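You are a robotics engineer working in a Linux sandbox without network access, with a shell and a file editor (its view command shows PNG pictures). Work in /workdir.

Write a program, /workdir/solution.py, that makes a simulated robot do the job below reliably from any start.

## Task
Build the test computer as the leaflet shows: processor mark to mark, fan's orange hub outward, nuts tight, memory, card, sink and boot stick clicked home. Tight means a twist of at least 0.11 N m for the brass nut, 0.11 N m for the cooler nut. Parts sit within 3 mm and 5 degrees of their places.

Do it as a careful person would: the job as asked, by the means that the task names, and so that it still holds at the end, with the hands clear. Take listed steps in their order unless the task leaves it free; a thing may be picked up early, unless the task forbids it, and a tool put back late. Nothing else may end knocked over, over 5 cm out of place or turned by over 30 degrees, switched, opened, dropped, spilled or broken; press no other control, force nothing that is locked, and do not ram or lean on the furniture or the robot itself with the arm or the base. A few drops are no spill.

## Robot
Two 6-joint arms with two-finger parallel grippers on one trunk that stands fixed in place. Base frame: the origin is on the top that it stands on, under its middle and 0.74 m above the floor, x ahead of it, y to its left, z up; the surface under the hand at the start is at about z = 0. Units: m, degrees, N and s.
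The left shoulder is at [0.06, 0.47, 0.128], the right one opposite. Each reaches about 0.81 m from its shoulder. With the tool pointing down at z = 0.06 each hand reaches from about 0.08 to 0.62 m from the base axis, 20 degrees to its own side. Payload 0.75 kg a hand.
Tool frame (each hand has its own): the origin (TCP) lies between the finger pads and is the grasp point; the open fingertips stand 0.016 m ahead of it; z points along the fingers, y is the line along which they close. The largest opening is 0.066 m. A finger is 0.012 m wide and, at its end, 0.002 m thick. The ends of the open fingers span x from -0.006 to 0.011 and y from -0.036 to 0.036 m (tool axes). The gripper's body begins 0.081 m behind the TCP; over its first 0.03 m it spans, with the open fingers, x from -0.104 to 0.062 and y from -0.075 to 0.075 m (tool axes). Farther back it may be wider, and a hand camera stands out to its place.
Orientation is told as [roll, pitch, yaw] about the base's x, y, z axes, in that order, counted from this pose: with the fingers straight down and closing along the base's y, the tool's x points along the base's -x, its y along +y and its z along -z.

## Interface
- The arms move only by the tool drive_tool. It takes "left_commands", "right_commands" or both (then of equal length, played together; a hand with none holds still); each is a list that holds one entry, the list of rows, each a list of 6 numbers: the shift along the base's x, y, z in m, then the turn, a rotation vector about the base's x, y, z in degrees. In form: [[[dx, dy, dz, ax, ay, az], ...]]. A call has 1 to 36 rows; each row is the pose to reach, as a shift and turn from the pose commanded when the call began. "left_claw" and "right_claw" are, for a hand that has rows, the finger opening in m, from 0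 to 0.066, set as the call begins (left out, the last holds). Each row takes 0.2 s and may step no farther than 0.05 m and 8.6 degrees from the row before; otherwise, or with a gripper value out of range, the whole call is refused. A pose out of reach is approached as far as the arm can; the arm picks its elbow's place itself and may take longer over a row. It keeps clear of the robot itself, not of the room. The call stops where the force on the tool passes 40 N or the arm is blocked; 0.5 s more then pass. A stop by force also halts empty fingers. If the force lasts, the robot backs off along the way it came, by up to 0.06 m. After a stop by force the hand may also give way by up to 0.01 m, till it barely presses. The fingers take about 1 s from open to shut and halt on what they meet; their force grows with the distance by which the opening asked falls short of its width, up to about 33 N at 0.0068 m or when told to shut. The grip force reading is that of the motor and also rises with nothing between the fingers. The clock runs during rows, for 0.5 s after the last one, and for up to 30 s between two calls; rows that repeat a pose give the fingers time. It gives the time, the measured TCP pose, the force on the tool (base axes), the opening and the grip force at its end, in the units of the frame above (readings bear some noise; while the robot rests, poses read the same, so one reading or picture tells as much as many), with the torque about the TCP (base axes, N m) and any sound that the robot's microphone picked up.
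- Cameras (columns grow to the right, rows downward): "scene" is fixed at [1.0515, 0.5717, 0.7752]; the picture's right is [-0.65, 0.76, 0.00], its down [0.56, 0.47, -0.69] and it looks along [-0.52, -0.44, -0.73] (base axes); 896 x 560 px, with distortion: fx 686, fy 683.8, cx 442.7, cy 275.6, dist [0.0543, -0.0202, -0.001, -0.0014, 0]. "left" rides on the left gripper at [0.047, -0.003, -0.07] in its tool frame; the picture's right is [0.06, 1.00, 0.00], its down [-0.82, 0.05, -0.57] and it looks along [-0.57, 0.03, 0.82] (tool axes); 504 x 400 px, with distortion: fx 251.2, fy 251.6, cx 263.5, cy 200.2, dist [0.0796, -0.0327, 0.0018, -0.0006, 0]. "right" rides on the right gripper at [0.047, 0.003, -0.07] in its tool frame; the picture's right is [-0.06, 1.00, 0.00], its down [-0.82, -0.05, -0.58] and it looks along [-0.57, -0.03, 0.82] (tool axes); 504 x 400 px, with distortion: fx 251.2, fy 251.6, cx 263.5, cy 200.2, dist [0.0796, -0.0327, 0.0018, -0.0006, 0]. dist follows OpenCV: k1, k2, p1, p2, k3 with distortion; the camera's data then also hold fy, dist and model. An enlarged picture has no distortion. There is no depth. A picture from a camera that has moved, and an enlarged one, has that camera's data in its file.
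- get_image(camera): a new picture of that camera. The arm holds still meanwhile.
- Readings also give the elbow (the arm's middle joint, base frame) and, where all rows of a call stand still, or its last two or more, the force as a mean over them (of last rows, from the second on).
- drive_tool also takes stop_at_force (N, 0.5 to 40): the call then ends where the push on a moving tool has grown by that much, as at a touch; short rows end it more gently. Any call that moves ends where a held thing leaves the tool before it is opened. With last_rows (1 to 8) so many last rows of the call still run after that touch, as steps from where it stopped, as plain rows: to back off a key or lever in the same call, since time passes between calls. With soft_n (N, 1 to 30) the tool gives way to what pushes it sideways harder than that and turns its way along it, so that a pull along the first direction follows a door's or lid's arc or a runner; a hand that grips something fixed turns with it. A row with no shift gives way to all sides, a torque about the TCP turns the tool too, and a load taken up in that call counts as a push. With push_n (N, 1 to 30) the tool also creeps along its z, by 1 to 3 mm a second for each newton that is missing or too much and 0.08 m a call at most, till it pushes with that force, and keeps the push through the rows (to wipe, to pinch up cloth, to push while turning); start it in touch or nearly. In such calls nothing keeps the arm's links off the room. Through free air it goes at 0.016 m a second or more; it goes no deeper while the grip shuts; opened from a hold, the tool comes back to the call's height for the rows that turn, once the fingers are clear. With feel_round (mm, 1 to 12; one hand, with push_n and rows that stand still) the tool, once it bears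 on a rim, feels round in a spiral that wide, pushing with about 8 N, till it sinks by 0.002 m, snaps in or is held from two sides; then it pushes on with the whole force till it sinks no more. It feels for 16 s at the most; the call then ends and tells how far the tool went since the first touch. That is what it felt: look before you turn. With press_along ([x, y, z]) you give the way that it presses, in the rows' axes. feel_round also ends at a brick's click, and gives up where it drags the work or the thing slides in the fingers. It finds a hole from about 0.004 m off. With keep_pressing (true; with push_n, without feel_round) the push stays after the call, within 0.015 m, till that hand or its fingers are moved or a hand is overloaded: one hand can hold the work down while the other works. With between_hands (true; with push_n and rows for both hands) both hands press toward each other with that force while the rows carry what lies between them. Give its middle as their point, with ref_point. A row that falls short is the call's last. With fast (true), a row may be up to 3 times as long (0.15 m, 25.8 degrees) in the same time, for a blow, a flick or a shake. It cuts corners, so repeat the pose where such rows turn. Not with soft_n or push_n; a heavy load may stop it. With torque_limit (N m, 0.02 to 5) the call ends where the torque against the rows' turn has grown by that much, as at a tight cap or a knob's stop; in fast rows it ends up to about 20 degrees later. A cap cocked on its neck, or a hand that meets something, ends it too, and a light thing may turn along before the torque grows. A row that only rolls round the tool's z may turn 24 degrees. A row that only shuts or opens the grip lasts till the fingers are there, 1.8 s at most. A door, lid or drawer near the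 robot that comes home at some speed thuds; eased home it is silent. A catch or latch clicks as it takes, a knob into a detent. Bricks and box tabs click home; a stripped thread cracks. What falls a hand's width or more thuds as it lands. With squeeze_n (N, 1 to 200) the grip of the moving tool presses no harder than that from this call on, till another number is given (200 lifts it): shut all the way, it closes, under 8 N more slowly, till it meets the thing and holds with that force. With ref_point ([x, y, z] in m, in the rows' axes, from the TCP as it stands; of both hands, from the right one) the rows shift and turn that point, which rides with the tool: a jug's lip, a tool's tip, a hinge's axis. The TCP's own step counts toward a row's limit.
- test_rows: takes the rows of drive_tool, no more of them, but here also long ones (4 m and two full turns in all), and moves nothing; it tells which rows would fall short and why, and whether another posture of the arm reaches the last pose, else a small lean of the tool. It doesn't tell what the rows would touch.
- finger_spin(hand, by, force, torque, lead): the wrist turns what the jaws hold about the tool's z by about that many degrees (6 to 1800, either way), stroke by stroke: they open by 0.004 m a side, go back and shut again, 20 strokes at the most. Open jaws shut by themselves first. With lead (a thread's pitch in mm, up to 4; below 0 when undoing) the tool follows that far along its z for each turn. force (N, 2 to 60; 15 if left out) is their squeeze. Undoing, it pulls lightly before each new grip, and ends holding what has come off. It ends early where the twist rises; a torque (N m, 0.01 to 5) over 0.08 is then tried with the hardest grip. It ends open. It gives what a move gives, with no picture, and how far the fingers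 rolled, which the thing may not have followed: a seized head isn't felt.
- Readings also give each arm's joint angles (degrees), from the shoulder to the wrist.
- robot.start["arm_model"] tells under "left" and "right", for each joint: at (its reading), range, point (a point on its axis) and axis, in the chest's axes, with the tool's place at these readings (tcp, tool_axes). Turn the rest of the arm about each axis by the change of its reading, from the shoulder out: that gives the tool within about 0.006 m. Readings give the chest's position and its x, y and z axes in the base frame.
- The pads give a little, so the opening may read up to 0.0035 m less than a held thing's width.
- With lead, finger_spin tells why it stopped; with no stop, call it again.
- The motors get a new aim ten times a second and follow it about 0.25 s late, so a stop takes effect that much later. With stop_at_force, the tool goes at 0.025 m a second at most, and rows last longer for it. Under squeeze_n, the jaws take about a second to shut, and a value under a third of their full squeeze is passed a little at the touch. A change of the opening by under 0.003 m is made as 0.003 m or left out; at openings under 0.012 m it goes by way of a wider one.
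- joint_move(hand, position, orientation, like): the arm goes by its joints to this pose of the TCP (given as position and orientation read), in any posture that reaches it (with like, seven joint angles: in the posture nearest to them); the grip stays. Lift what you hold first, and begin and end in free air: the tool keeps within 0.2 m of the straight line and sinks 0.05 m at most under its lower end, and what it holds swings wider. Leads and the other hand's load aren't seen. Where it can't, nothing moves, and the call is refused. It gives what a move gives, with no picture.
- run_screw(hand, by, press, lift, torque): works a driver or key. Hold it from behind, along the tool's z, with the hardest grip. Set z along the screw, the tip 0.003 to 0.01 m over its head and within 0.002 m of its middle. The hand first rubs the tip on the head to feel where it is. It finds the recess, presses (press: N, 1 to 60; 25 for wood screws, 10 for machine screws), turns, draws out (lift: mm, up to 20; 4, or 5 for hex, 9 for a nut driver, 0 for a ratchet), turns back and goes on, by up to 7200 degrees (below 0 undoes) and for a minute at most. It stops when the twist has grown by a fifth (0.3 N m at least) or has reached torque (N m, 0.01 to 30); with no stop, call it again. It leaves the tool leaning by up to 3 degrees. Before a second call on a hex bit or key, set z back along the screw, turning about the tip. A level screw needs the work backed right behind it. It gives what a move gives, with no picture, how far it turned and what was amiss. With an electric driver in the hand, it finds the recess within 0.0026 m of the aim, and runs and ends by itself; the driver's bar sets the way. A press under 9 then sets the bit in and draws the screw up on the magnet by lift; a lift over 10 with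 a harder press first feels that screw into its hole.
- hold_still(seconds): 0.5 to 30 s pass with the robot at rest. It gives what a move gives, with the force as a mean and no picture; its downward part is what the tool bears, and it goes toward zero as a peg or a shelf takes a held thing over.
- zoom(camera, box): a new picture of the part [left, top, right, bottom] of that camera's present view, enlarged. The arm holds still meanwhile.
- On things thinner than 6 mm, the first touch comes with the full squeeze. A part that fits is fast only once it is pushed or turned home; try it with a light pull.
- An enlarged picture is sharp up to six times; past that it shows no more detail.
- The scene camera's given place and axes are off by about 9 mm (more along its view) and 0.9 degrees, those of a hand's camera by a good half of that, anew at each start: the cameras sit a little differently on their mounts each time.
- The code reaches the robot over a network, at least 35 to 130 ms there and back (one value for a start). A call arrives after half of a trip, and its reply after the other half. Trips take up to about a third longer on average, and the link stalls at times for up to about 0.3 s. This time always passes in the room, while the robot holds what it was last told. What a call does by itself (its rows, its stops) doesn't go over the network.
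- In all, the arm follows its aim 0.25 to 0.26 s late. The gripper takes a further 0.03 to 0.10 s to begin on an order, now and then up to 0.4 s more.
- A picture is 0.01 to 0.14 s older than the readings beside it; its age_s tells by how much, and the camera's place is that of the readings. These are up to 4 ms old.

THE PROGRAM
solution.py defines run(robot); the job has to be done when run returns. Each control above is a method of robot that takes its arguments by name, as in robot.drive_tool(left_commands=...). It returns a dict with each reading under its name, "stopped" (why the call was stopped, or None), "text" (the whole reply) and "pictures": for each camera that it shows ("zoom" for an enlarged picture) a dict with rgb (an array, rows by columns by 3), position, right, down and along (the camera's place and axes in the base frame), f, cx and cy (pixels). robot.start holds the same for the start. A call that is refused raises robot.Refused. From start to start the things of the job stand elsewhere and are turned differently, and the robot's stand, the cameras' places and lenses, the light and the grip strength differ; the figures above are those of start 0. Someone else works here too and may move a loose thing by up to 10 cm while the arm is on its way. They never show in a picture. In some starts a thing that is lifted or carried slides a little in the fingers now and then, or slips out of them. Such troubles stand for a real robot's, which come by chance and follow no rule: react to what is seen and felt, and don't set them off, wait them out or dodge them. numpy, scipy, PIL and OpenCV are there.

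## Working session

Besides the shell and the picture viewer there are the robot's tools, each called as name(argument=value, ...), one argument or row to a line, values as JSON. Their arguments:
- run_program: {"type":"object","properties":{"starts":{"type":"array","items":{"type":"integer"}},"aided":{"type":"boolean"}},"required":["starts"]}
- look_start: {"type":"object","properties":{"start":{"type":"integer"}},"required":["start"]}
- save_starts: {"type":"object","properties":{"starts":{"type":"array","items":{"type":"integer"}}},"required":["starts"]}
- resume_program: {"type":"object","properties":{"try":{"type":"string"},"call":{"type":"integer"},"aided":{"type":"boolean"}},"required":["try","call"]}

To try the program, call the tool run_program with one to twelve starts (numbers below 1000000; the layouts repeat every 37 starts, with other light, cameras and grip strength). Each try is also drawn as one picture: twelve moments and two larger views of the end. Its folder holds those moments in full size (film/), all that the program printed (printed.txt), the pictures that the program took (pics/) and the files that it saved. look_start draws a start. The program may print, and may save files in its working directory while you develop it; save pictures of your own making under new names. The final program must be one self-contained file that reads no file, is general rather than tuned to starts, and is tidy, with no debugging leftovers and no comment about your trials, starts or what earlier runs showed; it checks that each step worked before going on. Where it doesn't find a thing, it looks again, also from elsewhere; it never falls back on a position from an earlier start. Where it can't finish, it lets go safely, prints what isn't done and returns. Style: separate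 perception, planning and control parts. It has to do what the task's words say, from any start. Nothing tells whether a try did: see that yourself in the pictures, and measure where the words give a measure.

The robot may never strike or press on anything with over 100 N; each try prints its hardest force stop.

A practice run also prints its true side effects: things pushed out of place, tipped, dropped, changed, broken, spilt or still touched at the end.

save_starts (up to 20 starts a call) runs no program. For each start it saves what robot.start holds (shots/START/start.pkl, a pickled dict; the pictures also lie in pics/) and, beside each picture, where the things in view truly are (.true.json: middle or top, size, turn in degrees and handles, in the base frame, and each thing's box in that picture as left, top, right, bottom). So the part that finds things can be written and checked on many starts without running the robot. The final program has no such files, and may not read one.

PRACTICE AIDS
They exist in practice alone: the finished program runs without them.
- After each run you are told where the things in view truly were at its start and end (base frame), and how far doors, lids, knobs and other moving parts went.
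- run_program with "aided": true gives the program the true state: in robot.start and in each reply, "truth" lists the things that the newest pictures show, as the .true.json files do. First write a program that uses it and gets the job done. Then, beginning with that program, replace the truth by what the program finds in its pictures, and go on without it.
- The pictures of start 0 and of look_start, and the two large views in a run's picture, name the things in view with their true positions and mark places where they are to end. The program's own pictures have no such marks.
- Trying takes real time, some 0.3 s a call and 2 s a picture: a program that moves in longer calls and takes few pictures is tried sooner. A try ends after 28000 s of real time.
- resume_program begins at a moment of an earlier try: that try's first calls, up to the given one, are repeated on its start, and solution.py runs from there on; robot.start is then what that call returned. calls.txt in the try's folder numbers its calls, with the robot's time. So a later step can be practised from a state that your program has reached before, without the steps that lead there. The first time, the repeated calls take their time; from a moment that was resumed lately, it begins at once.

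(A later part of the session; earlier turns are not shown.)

View /workdir/pics/t.png

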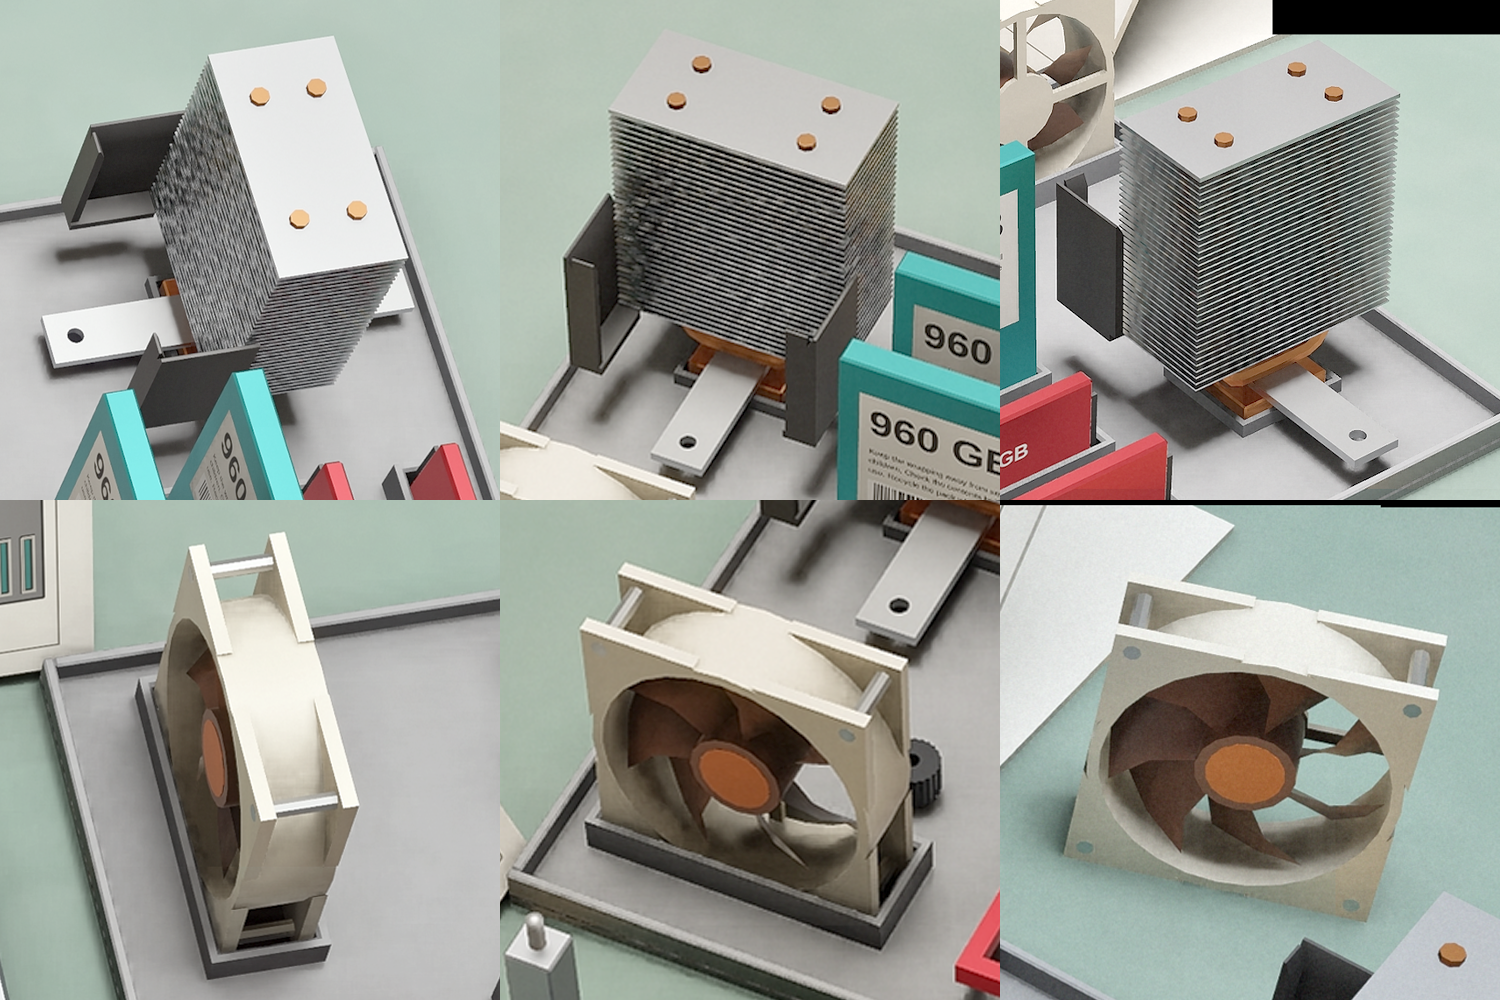

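View /workdir/pics/t2.png

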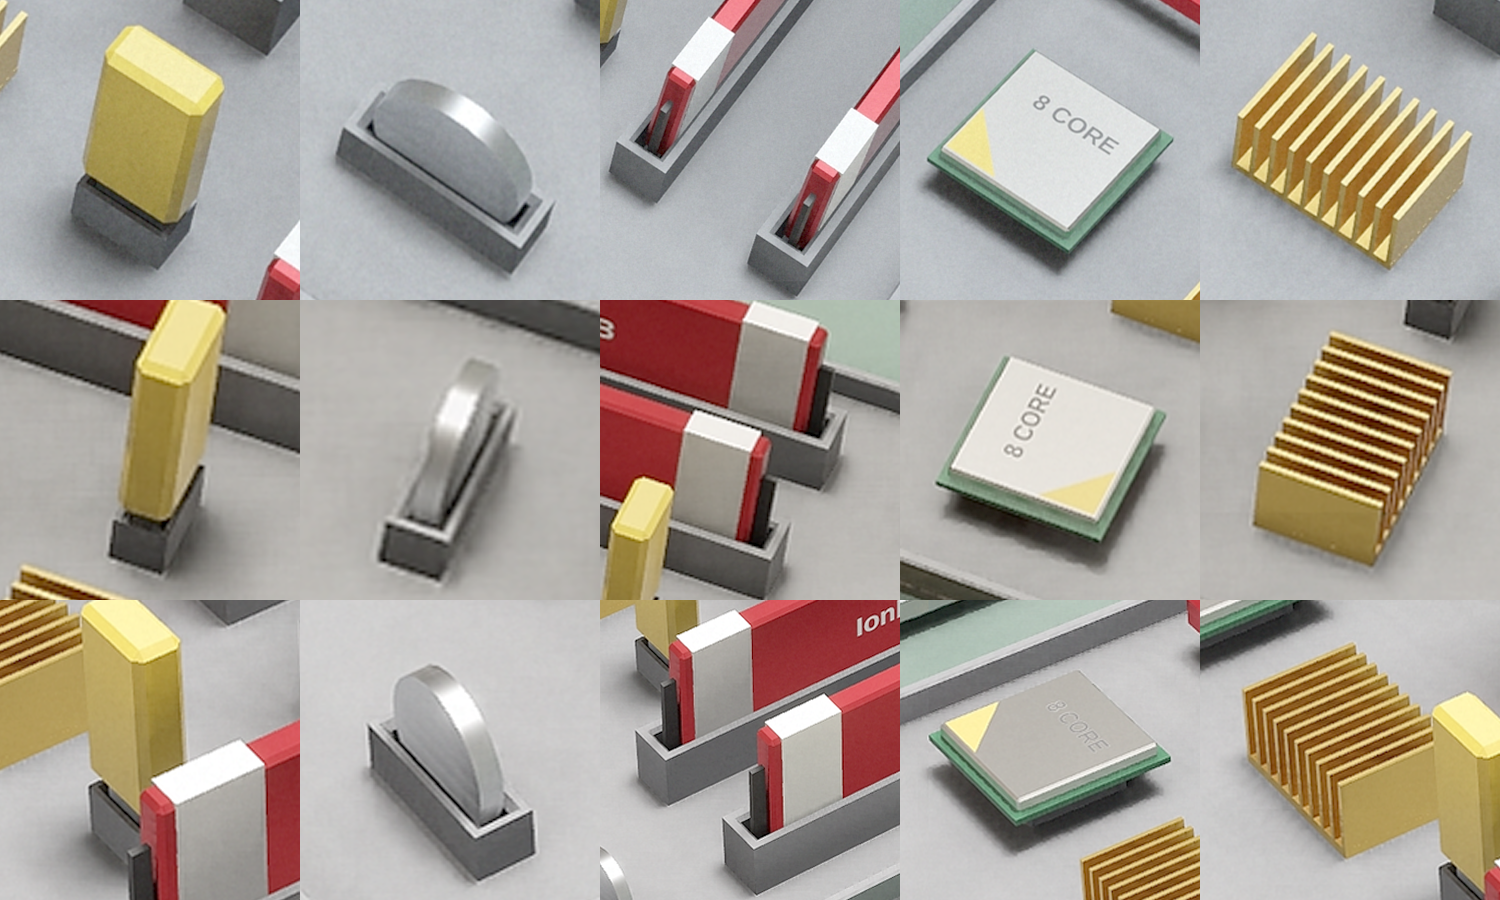

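```bash
cd /workdir; ls; ls src dev data runs; wc -l src/*.py dev/*.py
```

```text
data
dev
pics
runs
shots
solution.py
src
start0
data:
ba.pkl
board.json
m0.json
m0.png
m16.json
m16.png
m18.json
m18.png
m4.json
m4.png
m7.json
m7.png
p.pkl
pairs.pkl

dev:
__pycache__
ba.py
kin.py
lib.py
mfit.py
model0.py
mosaic.py

runs:
001_start0
003_start7
004_start7
005_start4
005_start7
005_start8
006_start0
006_start16
006_start18
006_start4
006_start7

src:
a_geometry.py
c_vision.py
  152 src/a_geometry.py
  207 src/c_vision.py
   45 dev/ba.py
   26 dev/kin.py
   35 dev/lib.py
   79 dev/mfit.py
   42 dev/model0.py
   18 dev/mosaic.py
  604 total
```

```bash
cd /workdir; cat src/a_geometry.py src/c_vision.py
```

```text
from dataclasses import dataclass, field

import cv2
import numpy as np
from scipy.spatial import ConvexHull
from scipy.spatial.transform import Rotation

# ======================================================================================
# Geometry
# ======================================================================================

MM = 0.001
DEG = np.pi / 180
X, Y, Z = np.eye(3)
DOWN = np.diag([-1.0, 1.0, -1.0])


def rot(vector):
    return cv2.Rodrigues(np.asarray(vector, float))[0]


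def rotvec(matrix):
    return Rotation.from_matrix(matrix[:3, :3]).as_rotvec()


def pose(rotation=None, position=(0, 0, 0)):
    result = np.eye(4)
    if rotation is not None:
        result[:3, :3] = rotation
    result[:3, 3] = position
    return result


def at(x=0.0, y=0.0, z=0.0, yaw=0.0):
    """A pose given in millimetres and degrees."""
    return pose(rot(Z * yaw * DEG), np.array([x, y, z]) * MM)


def shift(vector):
    return pose(None, vector)


def turn_about(vector, centre):
    rotation = rot(vector)
    return pose(rotation, centre - rotation @ centre)


def inverse(matrix):
    return pose(matrix[:3, :3].T, -matrix[:3, :3].T @ matrix[:3, 3])


def carry(matrix, points):
    return np.asarray(points) @ matrix[:3, :3].T + matrix[:3, 3]


def unit(vectors):
    return vectors / (np.linalg.norm(vectors, axis=-1, keepdims=True) + 1e-12)


def yaw_of(matrix):
    return np.arctan2(matrix[1, 0], matrix[0, 0])


def wrap(angle):
    return (angle + np.pi) % (2 * np.pi) - np.pi


def difference(start, end):
    """Shift and rotation vector that lead from one pose to another."""
    return end[:3, 3] - start[:3, 3], rotvec(end[:3, :3] @ start[:3, :3].T)


def between(start, end, share):
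    move, turn = difference(start, end)
    return pose(rot(turn * share) @ start[:3, :3], start[:3, 3] + move * share)


def ranges(counts):
    """For counts [2, 3]: the owners [0, 0, 1, 1, 1] and the ranks [0, 1, 0, 1, 2]."""
    owner = np.repeat(np.arange(len(counts)), counts)
    return owner, np.arange(len(owner)) - (np.cumsum(counts) - counts)[owner]


@dataclass
class Solid:
    """A convex piece of a thing: its corners in millimetres and its colour."""
    corners: np.ndarray
    colour: tuple
    exact: bool = True


def box(xs, ys, zs, colour, exact=True):
    return Solid(np.array([[x, y, z] for x in xs for y in ys for z in zs], float), colour, exact)


def bevelled(xs, ys, zs, colour, bevel):
    corners = box(xs, ys, zs, colour).corners
    inward = -np.sign(corners - corners.mean(axis=0)) * bevel
    return Solid(np.concatenate([corners + inward * (1 - axis) for axis in (X, Y, Z)]), colour)


def rod(centre, radius, span, colour, axis=2, sides=20, exact=True):
    """A cylinder along one axis; centre holds the two other coordinates in cyclic order."""
    angles = (np.arange(sides) + 0.5) * 2 * np.pi / sides
    corners = np.array([[centre[0] + radius * np.cos(a), centre[1] + radius * np.sin(a), end]
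                        for end in span for a in angles])
    return Solid(np.roll(corners, axis + 1, axis=1), colour, exact)


def walls(xs, ys, zs, thickness, colour):
    """Four walls inside the given outline."""
    (x0, x1), (y0, y1), t = xs, ys, thickness
    return [box((x0, x0 + t), ys, zs, colour), box((x1 - t, x1), ys, zs, colour),
            box(xs, (y0, y0 + t), zs, colour), box(xs, (y1 - t, y1), zs, colour)]


def about(middle, half):
    return middle - half, middle + half


class Shape:
    """A rigid thing as a union of convex solids, with their planes and edges in metres."""

    def __init__(self, solids):
        planes, counts, ends, normals, owners, bounds = [], [], [], [], [], []
        for index, solid in enumerate(solids):
            corners = solid.corners * MM
            hull = ConvexHull(corners)
            alike = np.abs(hull.equations[:, None] - hull.equations[None]).max(axis=2) < 1e-6
            face = alike.argmax(axis=1)
            planes.append(hull.equations[np.unique(face)])
            counts.append(len(planes[-1]))
            bounds.append(box(*zip(corners.min(axis=0), corners.max(axis=0)), None).corners)
            if not solid.exact:
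                continue
            facet, corner = np.nonzero(face[:, None] < face[hull.neighbors])
            pairs = hull.simplices[facet[:, None], (corner[:, None] + [1, 2]) % 3]
            ends.append(corners[pairs])
            normals.append(hull.equations[np.c_[facet, hull.neighbors[facet, corner]], :3])
            owners.append(np.full(len(pairs), index))
        self.solids = solids
        self.planes = np.concatenate(planes)
        self.plane_count = np.array(counts)
        self.first_plane = np.cumsum(counts) - self.plane_count
        self.bounds = np.array(bounds)
        self.colours = np.array([solid.colour for solid in solids], float)
        self.edge_ends = np.concatenate(ends) if ends else np.zeros((0, 2, 3))
        self.edge_normals = np.concatenate(normals) if ends else np.zeros((0, 2, 3))
        self.edge_owner = np.concatenate(owners) if ends else np.zeros(0, int)
        self.low = self.bounds.min(axis=(0, 1))
        self.high = self.bounds.max(axis=(0, 1))
        self.corners = box(*zip(self.low, self.high), None).corners
# ======================================================================================
# Perception: pictures, drawings of the models, and fitting one to the other
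# ======================================================================================

NEAR = 0.012


class View:
    """A picture without distortion and the camera that took it."""

    def __init__(self, picture, place=None):
        self.f, self.centre = picture["f"], np.array([picture["cx"], picture["cy"]], float)
        self.rgb = np.asarray(picture["rgb"])
        if "dist" in picture:
            lens = np.array([[self.f, 0, self.centre[0]], [0, picture["fy"], self.centre[1]], [0, 0, 1]])
            plain = np.array([[self.f, 0, self.centre[0]], [0, self.f, self.centre[1]], [0, 0, 1]])
            maps = cv2.initUndistortRectifyMap(lens, np.array(picture["dist"], float), None, plain,
                                               self.rgb.shape[1::-1], cv2.CV_32FC1)
            self.rgb = cv2.remap(self.rgb, *maps, cv2.INTER_CUBIC, borderMode=cv2.BORDER_REPLICATE)
        self.size = np.array(self.rgb.shape[1::-1])
        self.told = camera_pose(picture)
        self.pose = self.told if place is None else place
        self._tones = {}

    def project(self, points):
        local = carry(inverse(self.pose), points)
        depth = local[..., 2]
        return local[..., :2] / np.maximum(depth, 1e-4)[..., None] * self.f + self.centre, depth

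    def slopes(self, pixels):
        return (pixels - self.centre) / self.f

    def rays(self, pixels):
        slopes = self.slopes(np.asarray(pixels, float))
        return np.concatenate([slopes, np.ones_like(slopes[..., :1])], axis=-1) @ self.pose[:3, :3].T

    def on_level(self, pixels, height):
        rays = self.rays(pixels)
        return self.pose[:3, 3] + rays * (height - self.pose[2, 3]) / rays[..., 2:]

    def inside(self, pixels, margin=0):
        return ((pixels >= margin) & (pixels <= self.size - 1 - margin)).all(axis=-1)

    def tones(self, blur):
        if blur not in self._tones:
            self._tones[blur] = cv2.GaussianBlur(tone(self.rgb), (0, 0), blur)
        return self._tones[blur]


def camera_pose(picture):
    left, _, right = np.linalg.svd(np.array([picture["right"], picture["down"], picture["along"]], float).T)
    return pose(left @ right, picture["position"])


def tone(rgb):
    """Colours on a scale on which a change of light is nearly a constant offset."""
    return np.log(np.asarray(rgb, np.float32) + 25)


def sample(image, pixels):
    pixels = pixels.astype(np.float32)
    return cv2.remap(image, pixels[..., 0], pixels[..., 1], cv2.INTER_LINEAR, borderMode=cv2.BORDER_REPLICATE)


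@dataclass
class Hits:
    depth: np.ndarray
    body: np.ndarray
    normal: np.ndarray
    colour: np.ndarray

    def shaded(self):
        return self.colour * (0.72 + 0.28 * self.normal[:, 2:])


def cast(view, pixels, bodies):
    """What the rays through these pixels meet first among bodies, a list of (shape, pose)."""
    count = len(pixels)
    hits = Hits(np.full(count, np.inf), np.full(count, -1), np.zeros((count, 3)), np.zeros((count, 3)))
    rays = view.rays(pixels)
    for index, (shape, place) in enumerate(bodies):
        corners, depth = view.project(carry(place, shape.bounds))
        low, high = corners.min(axis=1), corners.max(axis=1)
        ahead = depth.max(axis=1) > NEAR
        cut = depth.min(axis=1) < 1e-3
        low[cut], high[cut] = -1e6, 1e6
        solids = np.flatnonzero(ahead & (high >= 0).all(axis=1) & (low <= view.size).all(axis=1))
        if not len(solids):
            continue
        low, high = low[solids], high[solids]
        near = np.flatnonzero(((pixels >= low.min(axis=0)) & (pixels <= high.max(axis=0))).all(axis=1))
        u, v = pixels[near, :1], pixels[near, 1:]
        ray, solid = np.nonzero((u >= low[:, 0]) & (u <= high[:, 0]) & (v >= low[:, 1]) & (v <= high[:, 1]))
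        if not len(ray):
            continue
        ray, solid = near[ray], solids[solid]
        counts = shape.plane_count[solid]
        pair, rank = ranges(counts)
        plane = shape.first_plane[solid][pair] + rank
        normals = shape.planes[:, :3] @ place[:3, :3].T
        outside = shape.planes[:, :3] @ carry(inverse(place), view.pose[:3, 3]) + shape.planes[:, 3]
        slope = np.einsum("ij,ij->i", normals[plane], rays[ray[pair]]) + 1e-12
        reach = -outside[plane] / slope
        starts = np.cumsum(counts) - counts
        entering = np.where(slope < 0, reach, -np.inf)
        enter = np.maximum.reduceat(entering, starts)
        leave = np.minimum.reduceat(np.where(slope < 0, np.inf, reach), starts)
        face = np.maximum.reduceat(np.where(entering == enter[pair], plane, 0), starts)
        met = np.flatnonzero((enter < leave) & (enter > NEAR) & (enter < hits.depth[ray]))
        met = met[np.argsort(-enter[met], kind="stable")]
        hits.depth[ray[met]] = enter[met]
        hits.body[ray[met]] = index
        hits.normal[ray[met]] = normals[face[met]]
        hits.colour[ray[met]] = shape.colours[solid[met]]
    return hits


@dataclass
class Outline:
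    """Points on the visible edges of some bodies, and the step in colour expected across each."""
    points: np.ndarray
    tangents: np.ndarray
    steps: np.ndarray
    body: np.ndarray
    edge: np.ndarray


def image_normals(view, points, tangents):
    pixels, depth = view.project(points)
    along = unit(view.project(points + 1e-4 * tangents)[0] - pixels)
    return pixels, along[:, ::-1] * [1, -1], depth


def outline(view, bodies, others, spacing, gap=1.5, limit=900):
    """Edge points of bodies, about spacing pixels apart, that neither they nor others hide."""
    eye = view.pose[:3, 3]
    found = []
    for index, (shape, place) in enumerate(bodies):
        ends = carry(place, shape.edge_ends)
        normals = shape.edge_normals @ place[:3, :3].T
        facing = np.einsum("ijk,ik->ij", normals, eye - ends[:, 0]) > 0
        sharp = (normals[:, 0] * normals[:, 1]).sum(axis=1) < 0.85
        pixels, depth = view.project(ends)
        wanted = np.where(sharp, facing.any(axis=1), facing[:, 0] != facing[:, 1]) & (depth.max(axis=1) > NEAR)
        wanted &= (depth.min(axis=1) < NEAR) | ((pixels.max(axis=1) > 0) & (pixels.min(axis=1) < view.size)).all(axis=1)
        span = ends[:, 1] - ends[:, 0]
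        sight = unit(ends.mean(axis=1) - eye)
        length = np.linalg.norm(np.cross(span, sight), axis=1) * view.f / np.maximum(depth.mean(axis=1), 0.06)
        scatter = (np.arange(len(length)) * 0.618) % 1
        counts = np.where(wanted & (length > 0.5), np.floor(length / spacing + scatter), 0).astype(int)
        edge, rank = ranges(counts)
        points = ends[edge, 0] + span[edge] * ((rank + 0.5) / counts[edge])[:, None]
        found.append((points, unit(span[edge]), np.full(len(edge), index), edge))
    points, tangents, body, edge = (np.concatenate(column) for column in zip(*found))
    pixels, normals, depth = image_normals(view, points, tangents)
    keep = np.flatnonzero(view.inside(pixels, 4) & (depth > NEAR))
    if len(keep) > 2 * limit:
        keep = keep[np.linspace(0, len(keep) - 1, 2 * limit).astype(int)]
    count = len(keep)
    sides = np.concatenate([pixels[keep] - gap * normals[keep], pixels[keep] + gap * normals[keep]])
    hits = cast(view, sides, bodies + others)
    met = np.isfinite(hits.depth)
    spots = eye + view.rays(sides) * np.where(met, hits.depth, 0)[:, None]
    own = np.tile(points[keep], (2, 1))
    on_face = met & (np.abs(((spots - own) * hits.normal).sum(axis=1)) < 0.15 * MM)
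    on_face &= (np.linalg.norm(spots - own, axis=1) < 12 * gap * np.tile(depth[keep], 2) / view.f)
    on_face &= hits.body == np.tile(body[keep], 2)
    hidden = ~on_face & (hits.depth < np.tile(depth[keep], 2) - 0.5 * MM - 4 * gap * np.tile(depth[keep], 2) / view.f)
    first, second = slice(0, count), slice(count, None)
    colours = tone(hits.shaded())
    steps = np.where((met[first] & met[second])[:, None], colours[second] - colours[first], 0)
    flat = ((hits.normal[first] * hits.normal[second]).sum(axis=1) > 0.9) & (np.abs(steps).max(axis=1) < 0.03)
    flat &= np.abs(((spots[first] - spots[second]) * hits.normal[first]).sum(axis=1)) < 2 * MM
    good = (on_face[first] | on_face[second]) & ~hidden[first] & ~hidden[second] & ~flat
    keep = keep[good]
    return Outline(points[keep], tangents[keep], steps[good], body[keep], edge[keep])


def edge_strength(changes, steps):
    """How well changes of tone (..., points, offsets, 3) suit the steps that the model expects."""
    size = np.linalg.norm(changes, axis=-1)
    expected = np.linalg.norm(steps, axis=-1)[:, None]
    agreement = np.einsum("...ijk,ik->...ij", changes, unit(steps)) / (size + 1e-6)
    certainty = np.clip((expected - 0.35) / 0.7, 0, 1)
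    return size * (1 - certainty + certainty * np.clip(0.4 + agreement, 0, 1))


def nearby_edges(view, pixels, normals, steps, reach, blur):
    """Edges along each normal within reach: their offsets and strengths (zero where there is none)."""
    offsets = np.arange(-reach - 2, reach + 3) * max(1.0, blur * 0.75)
    line = pixels[:, None] + offsets[None, :, None] * normals[:, None]
    side = 1.5 * blur * normals[:, None, ::-1] * [1, -1]
    image = view.tones(blur)
    profile = sample(image, line) + sample(image, line + side) + sample(image, line - side)
    strength = edge_strength((profile[:, 2:] - profile[:, :-2]) / 3, steps)
    before, middle, after = strength[:, :-2], strength[:, 1:-1], strength[:, 2:]
    peak = (middle > before) & (middle >= after)
    fraction = np.where(peak, 0.5 * (before - after) / np.minimum(before - 2 * middle + after, -1e-9), 0)
    return offsets[2:-2] + fraction * (offsets[1] - offsets[0]), np.where(peak, middle, 0)


def motion_rows(view, points, normals, centre):
    """Pixels that each point moves along its normal for a shift and a turn about centre."""
    pixels, depth = view.project(points)
    pull = np.c_[normals, -(normals * view.slopes(pixels)).sum(axis=1)] * (view.f / depth)[:, None]
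    pull = pull @ view.pose[:3, :3].T
    return np.c_[pull, np.cross(points - centre, pull)]
```

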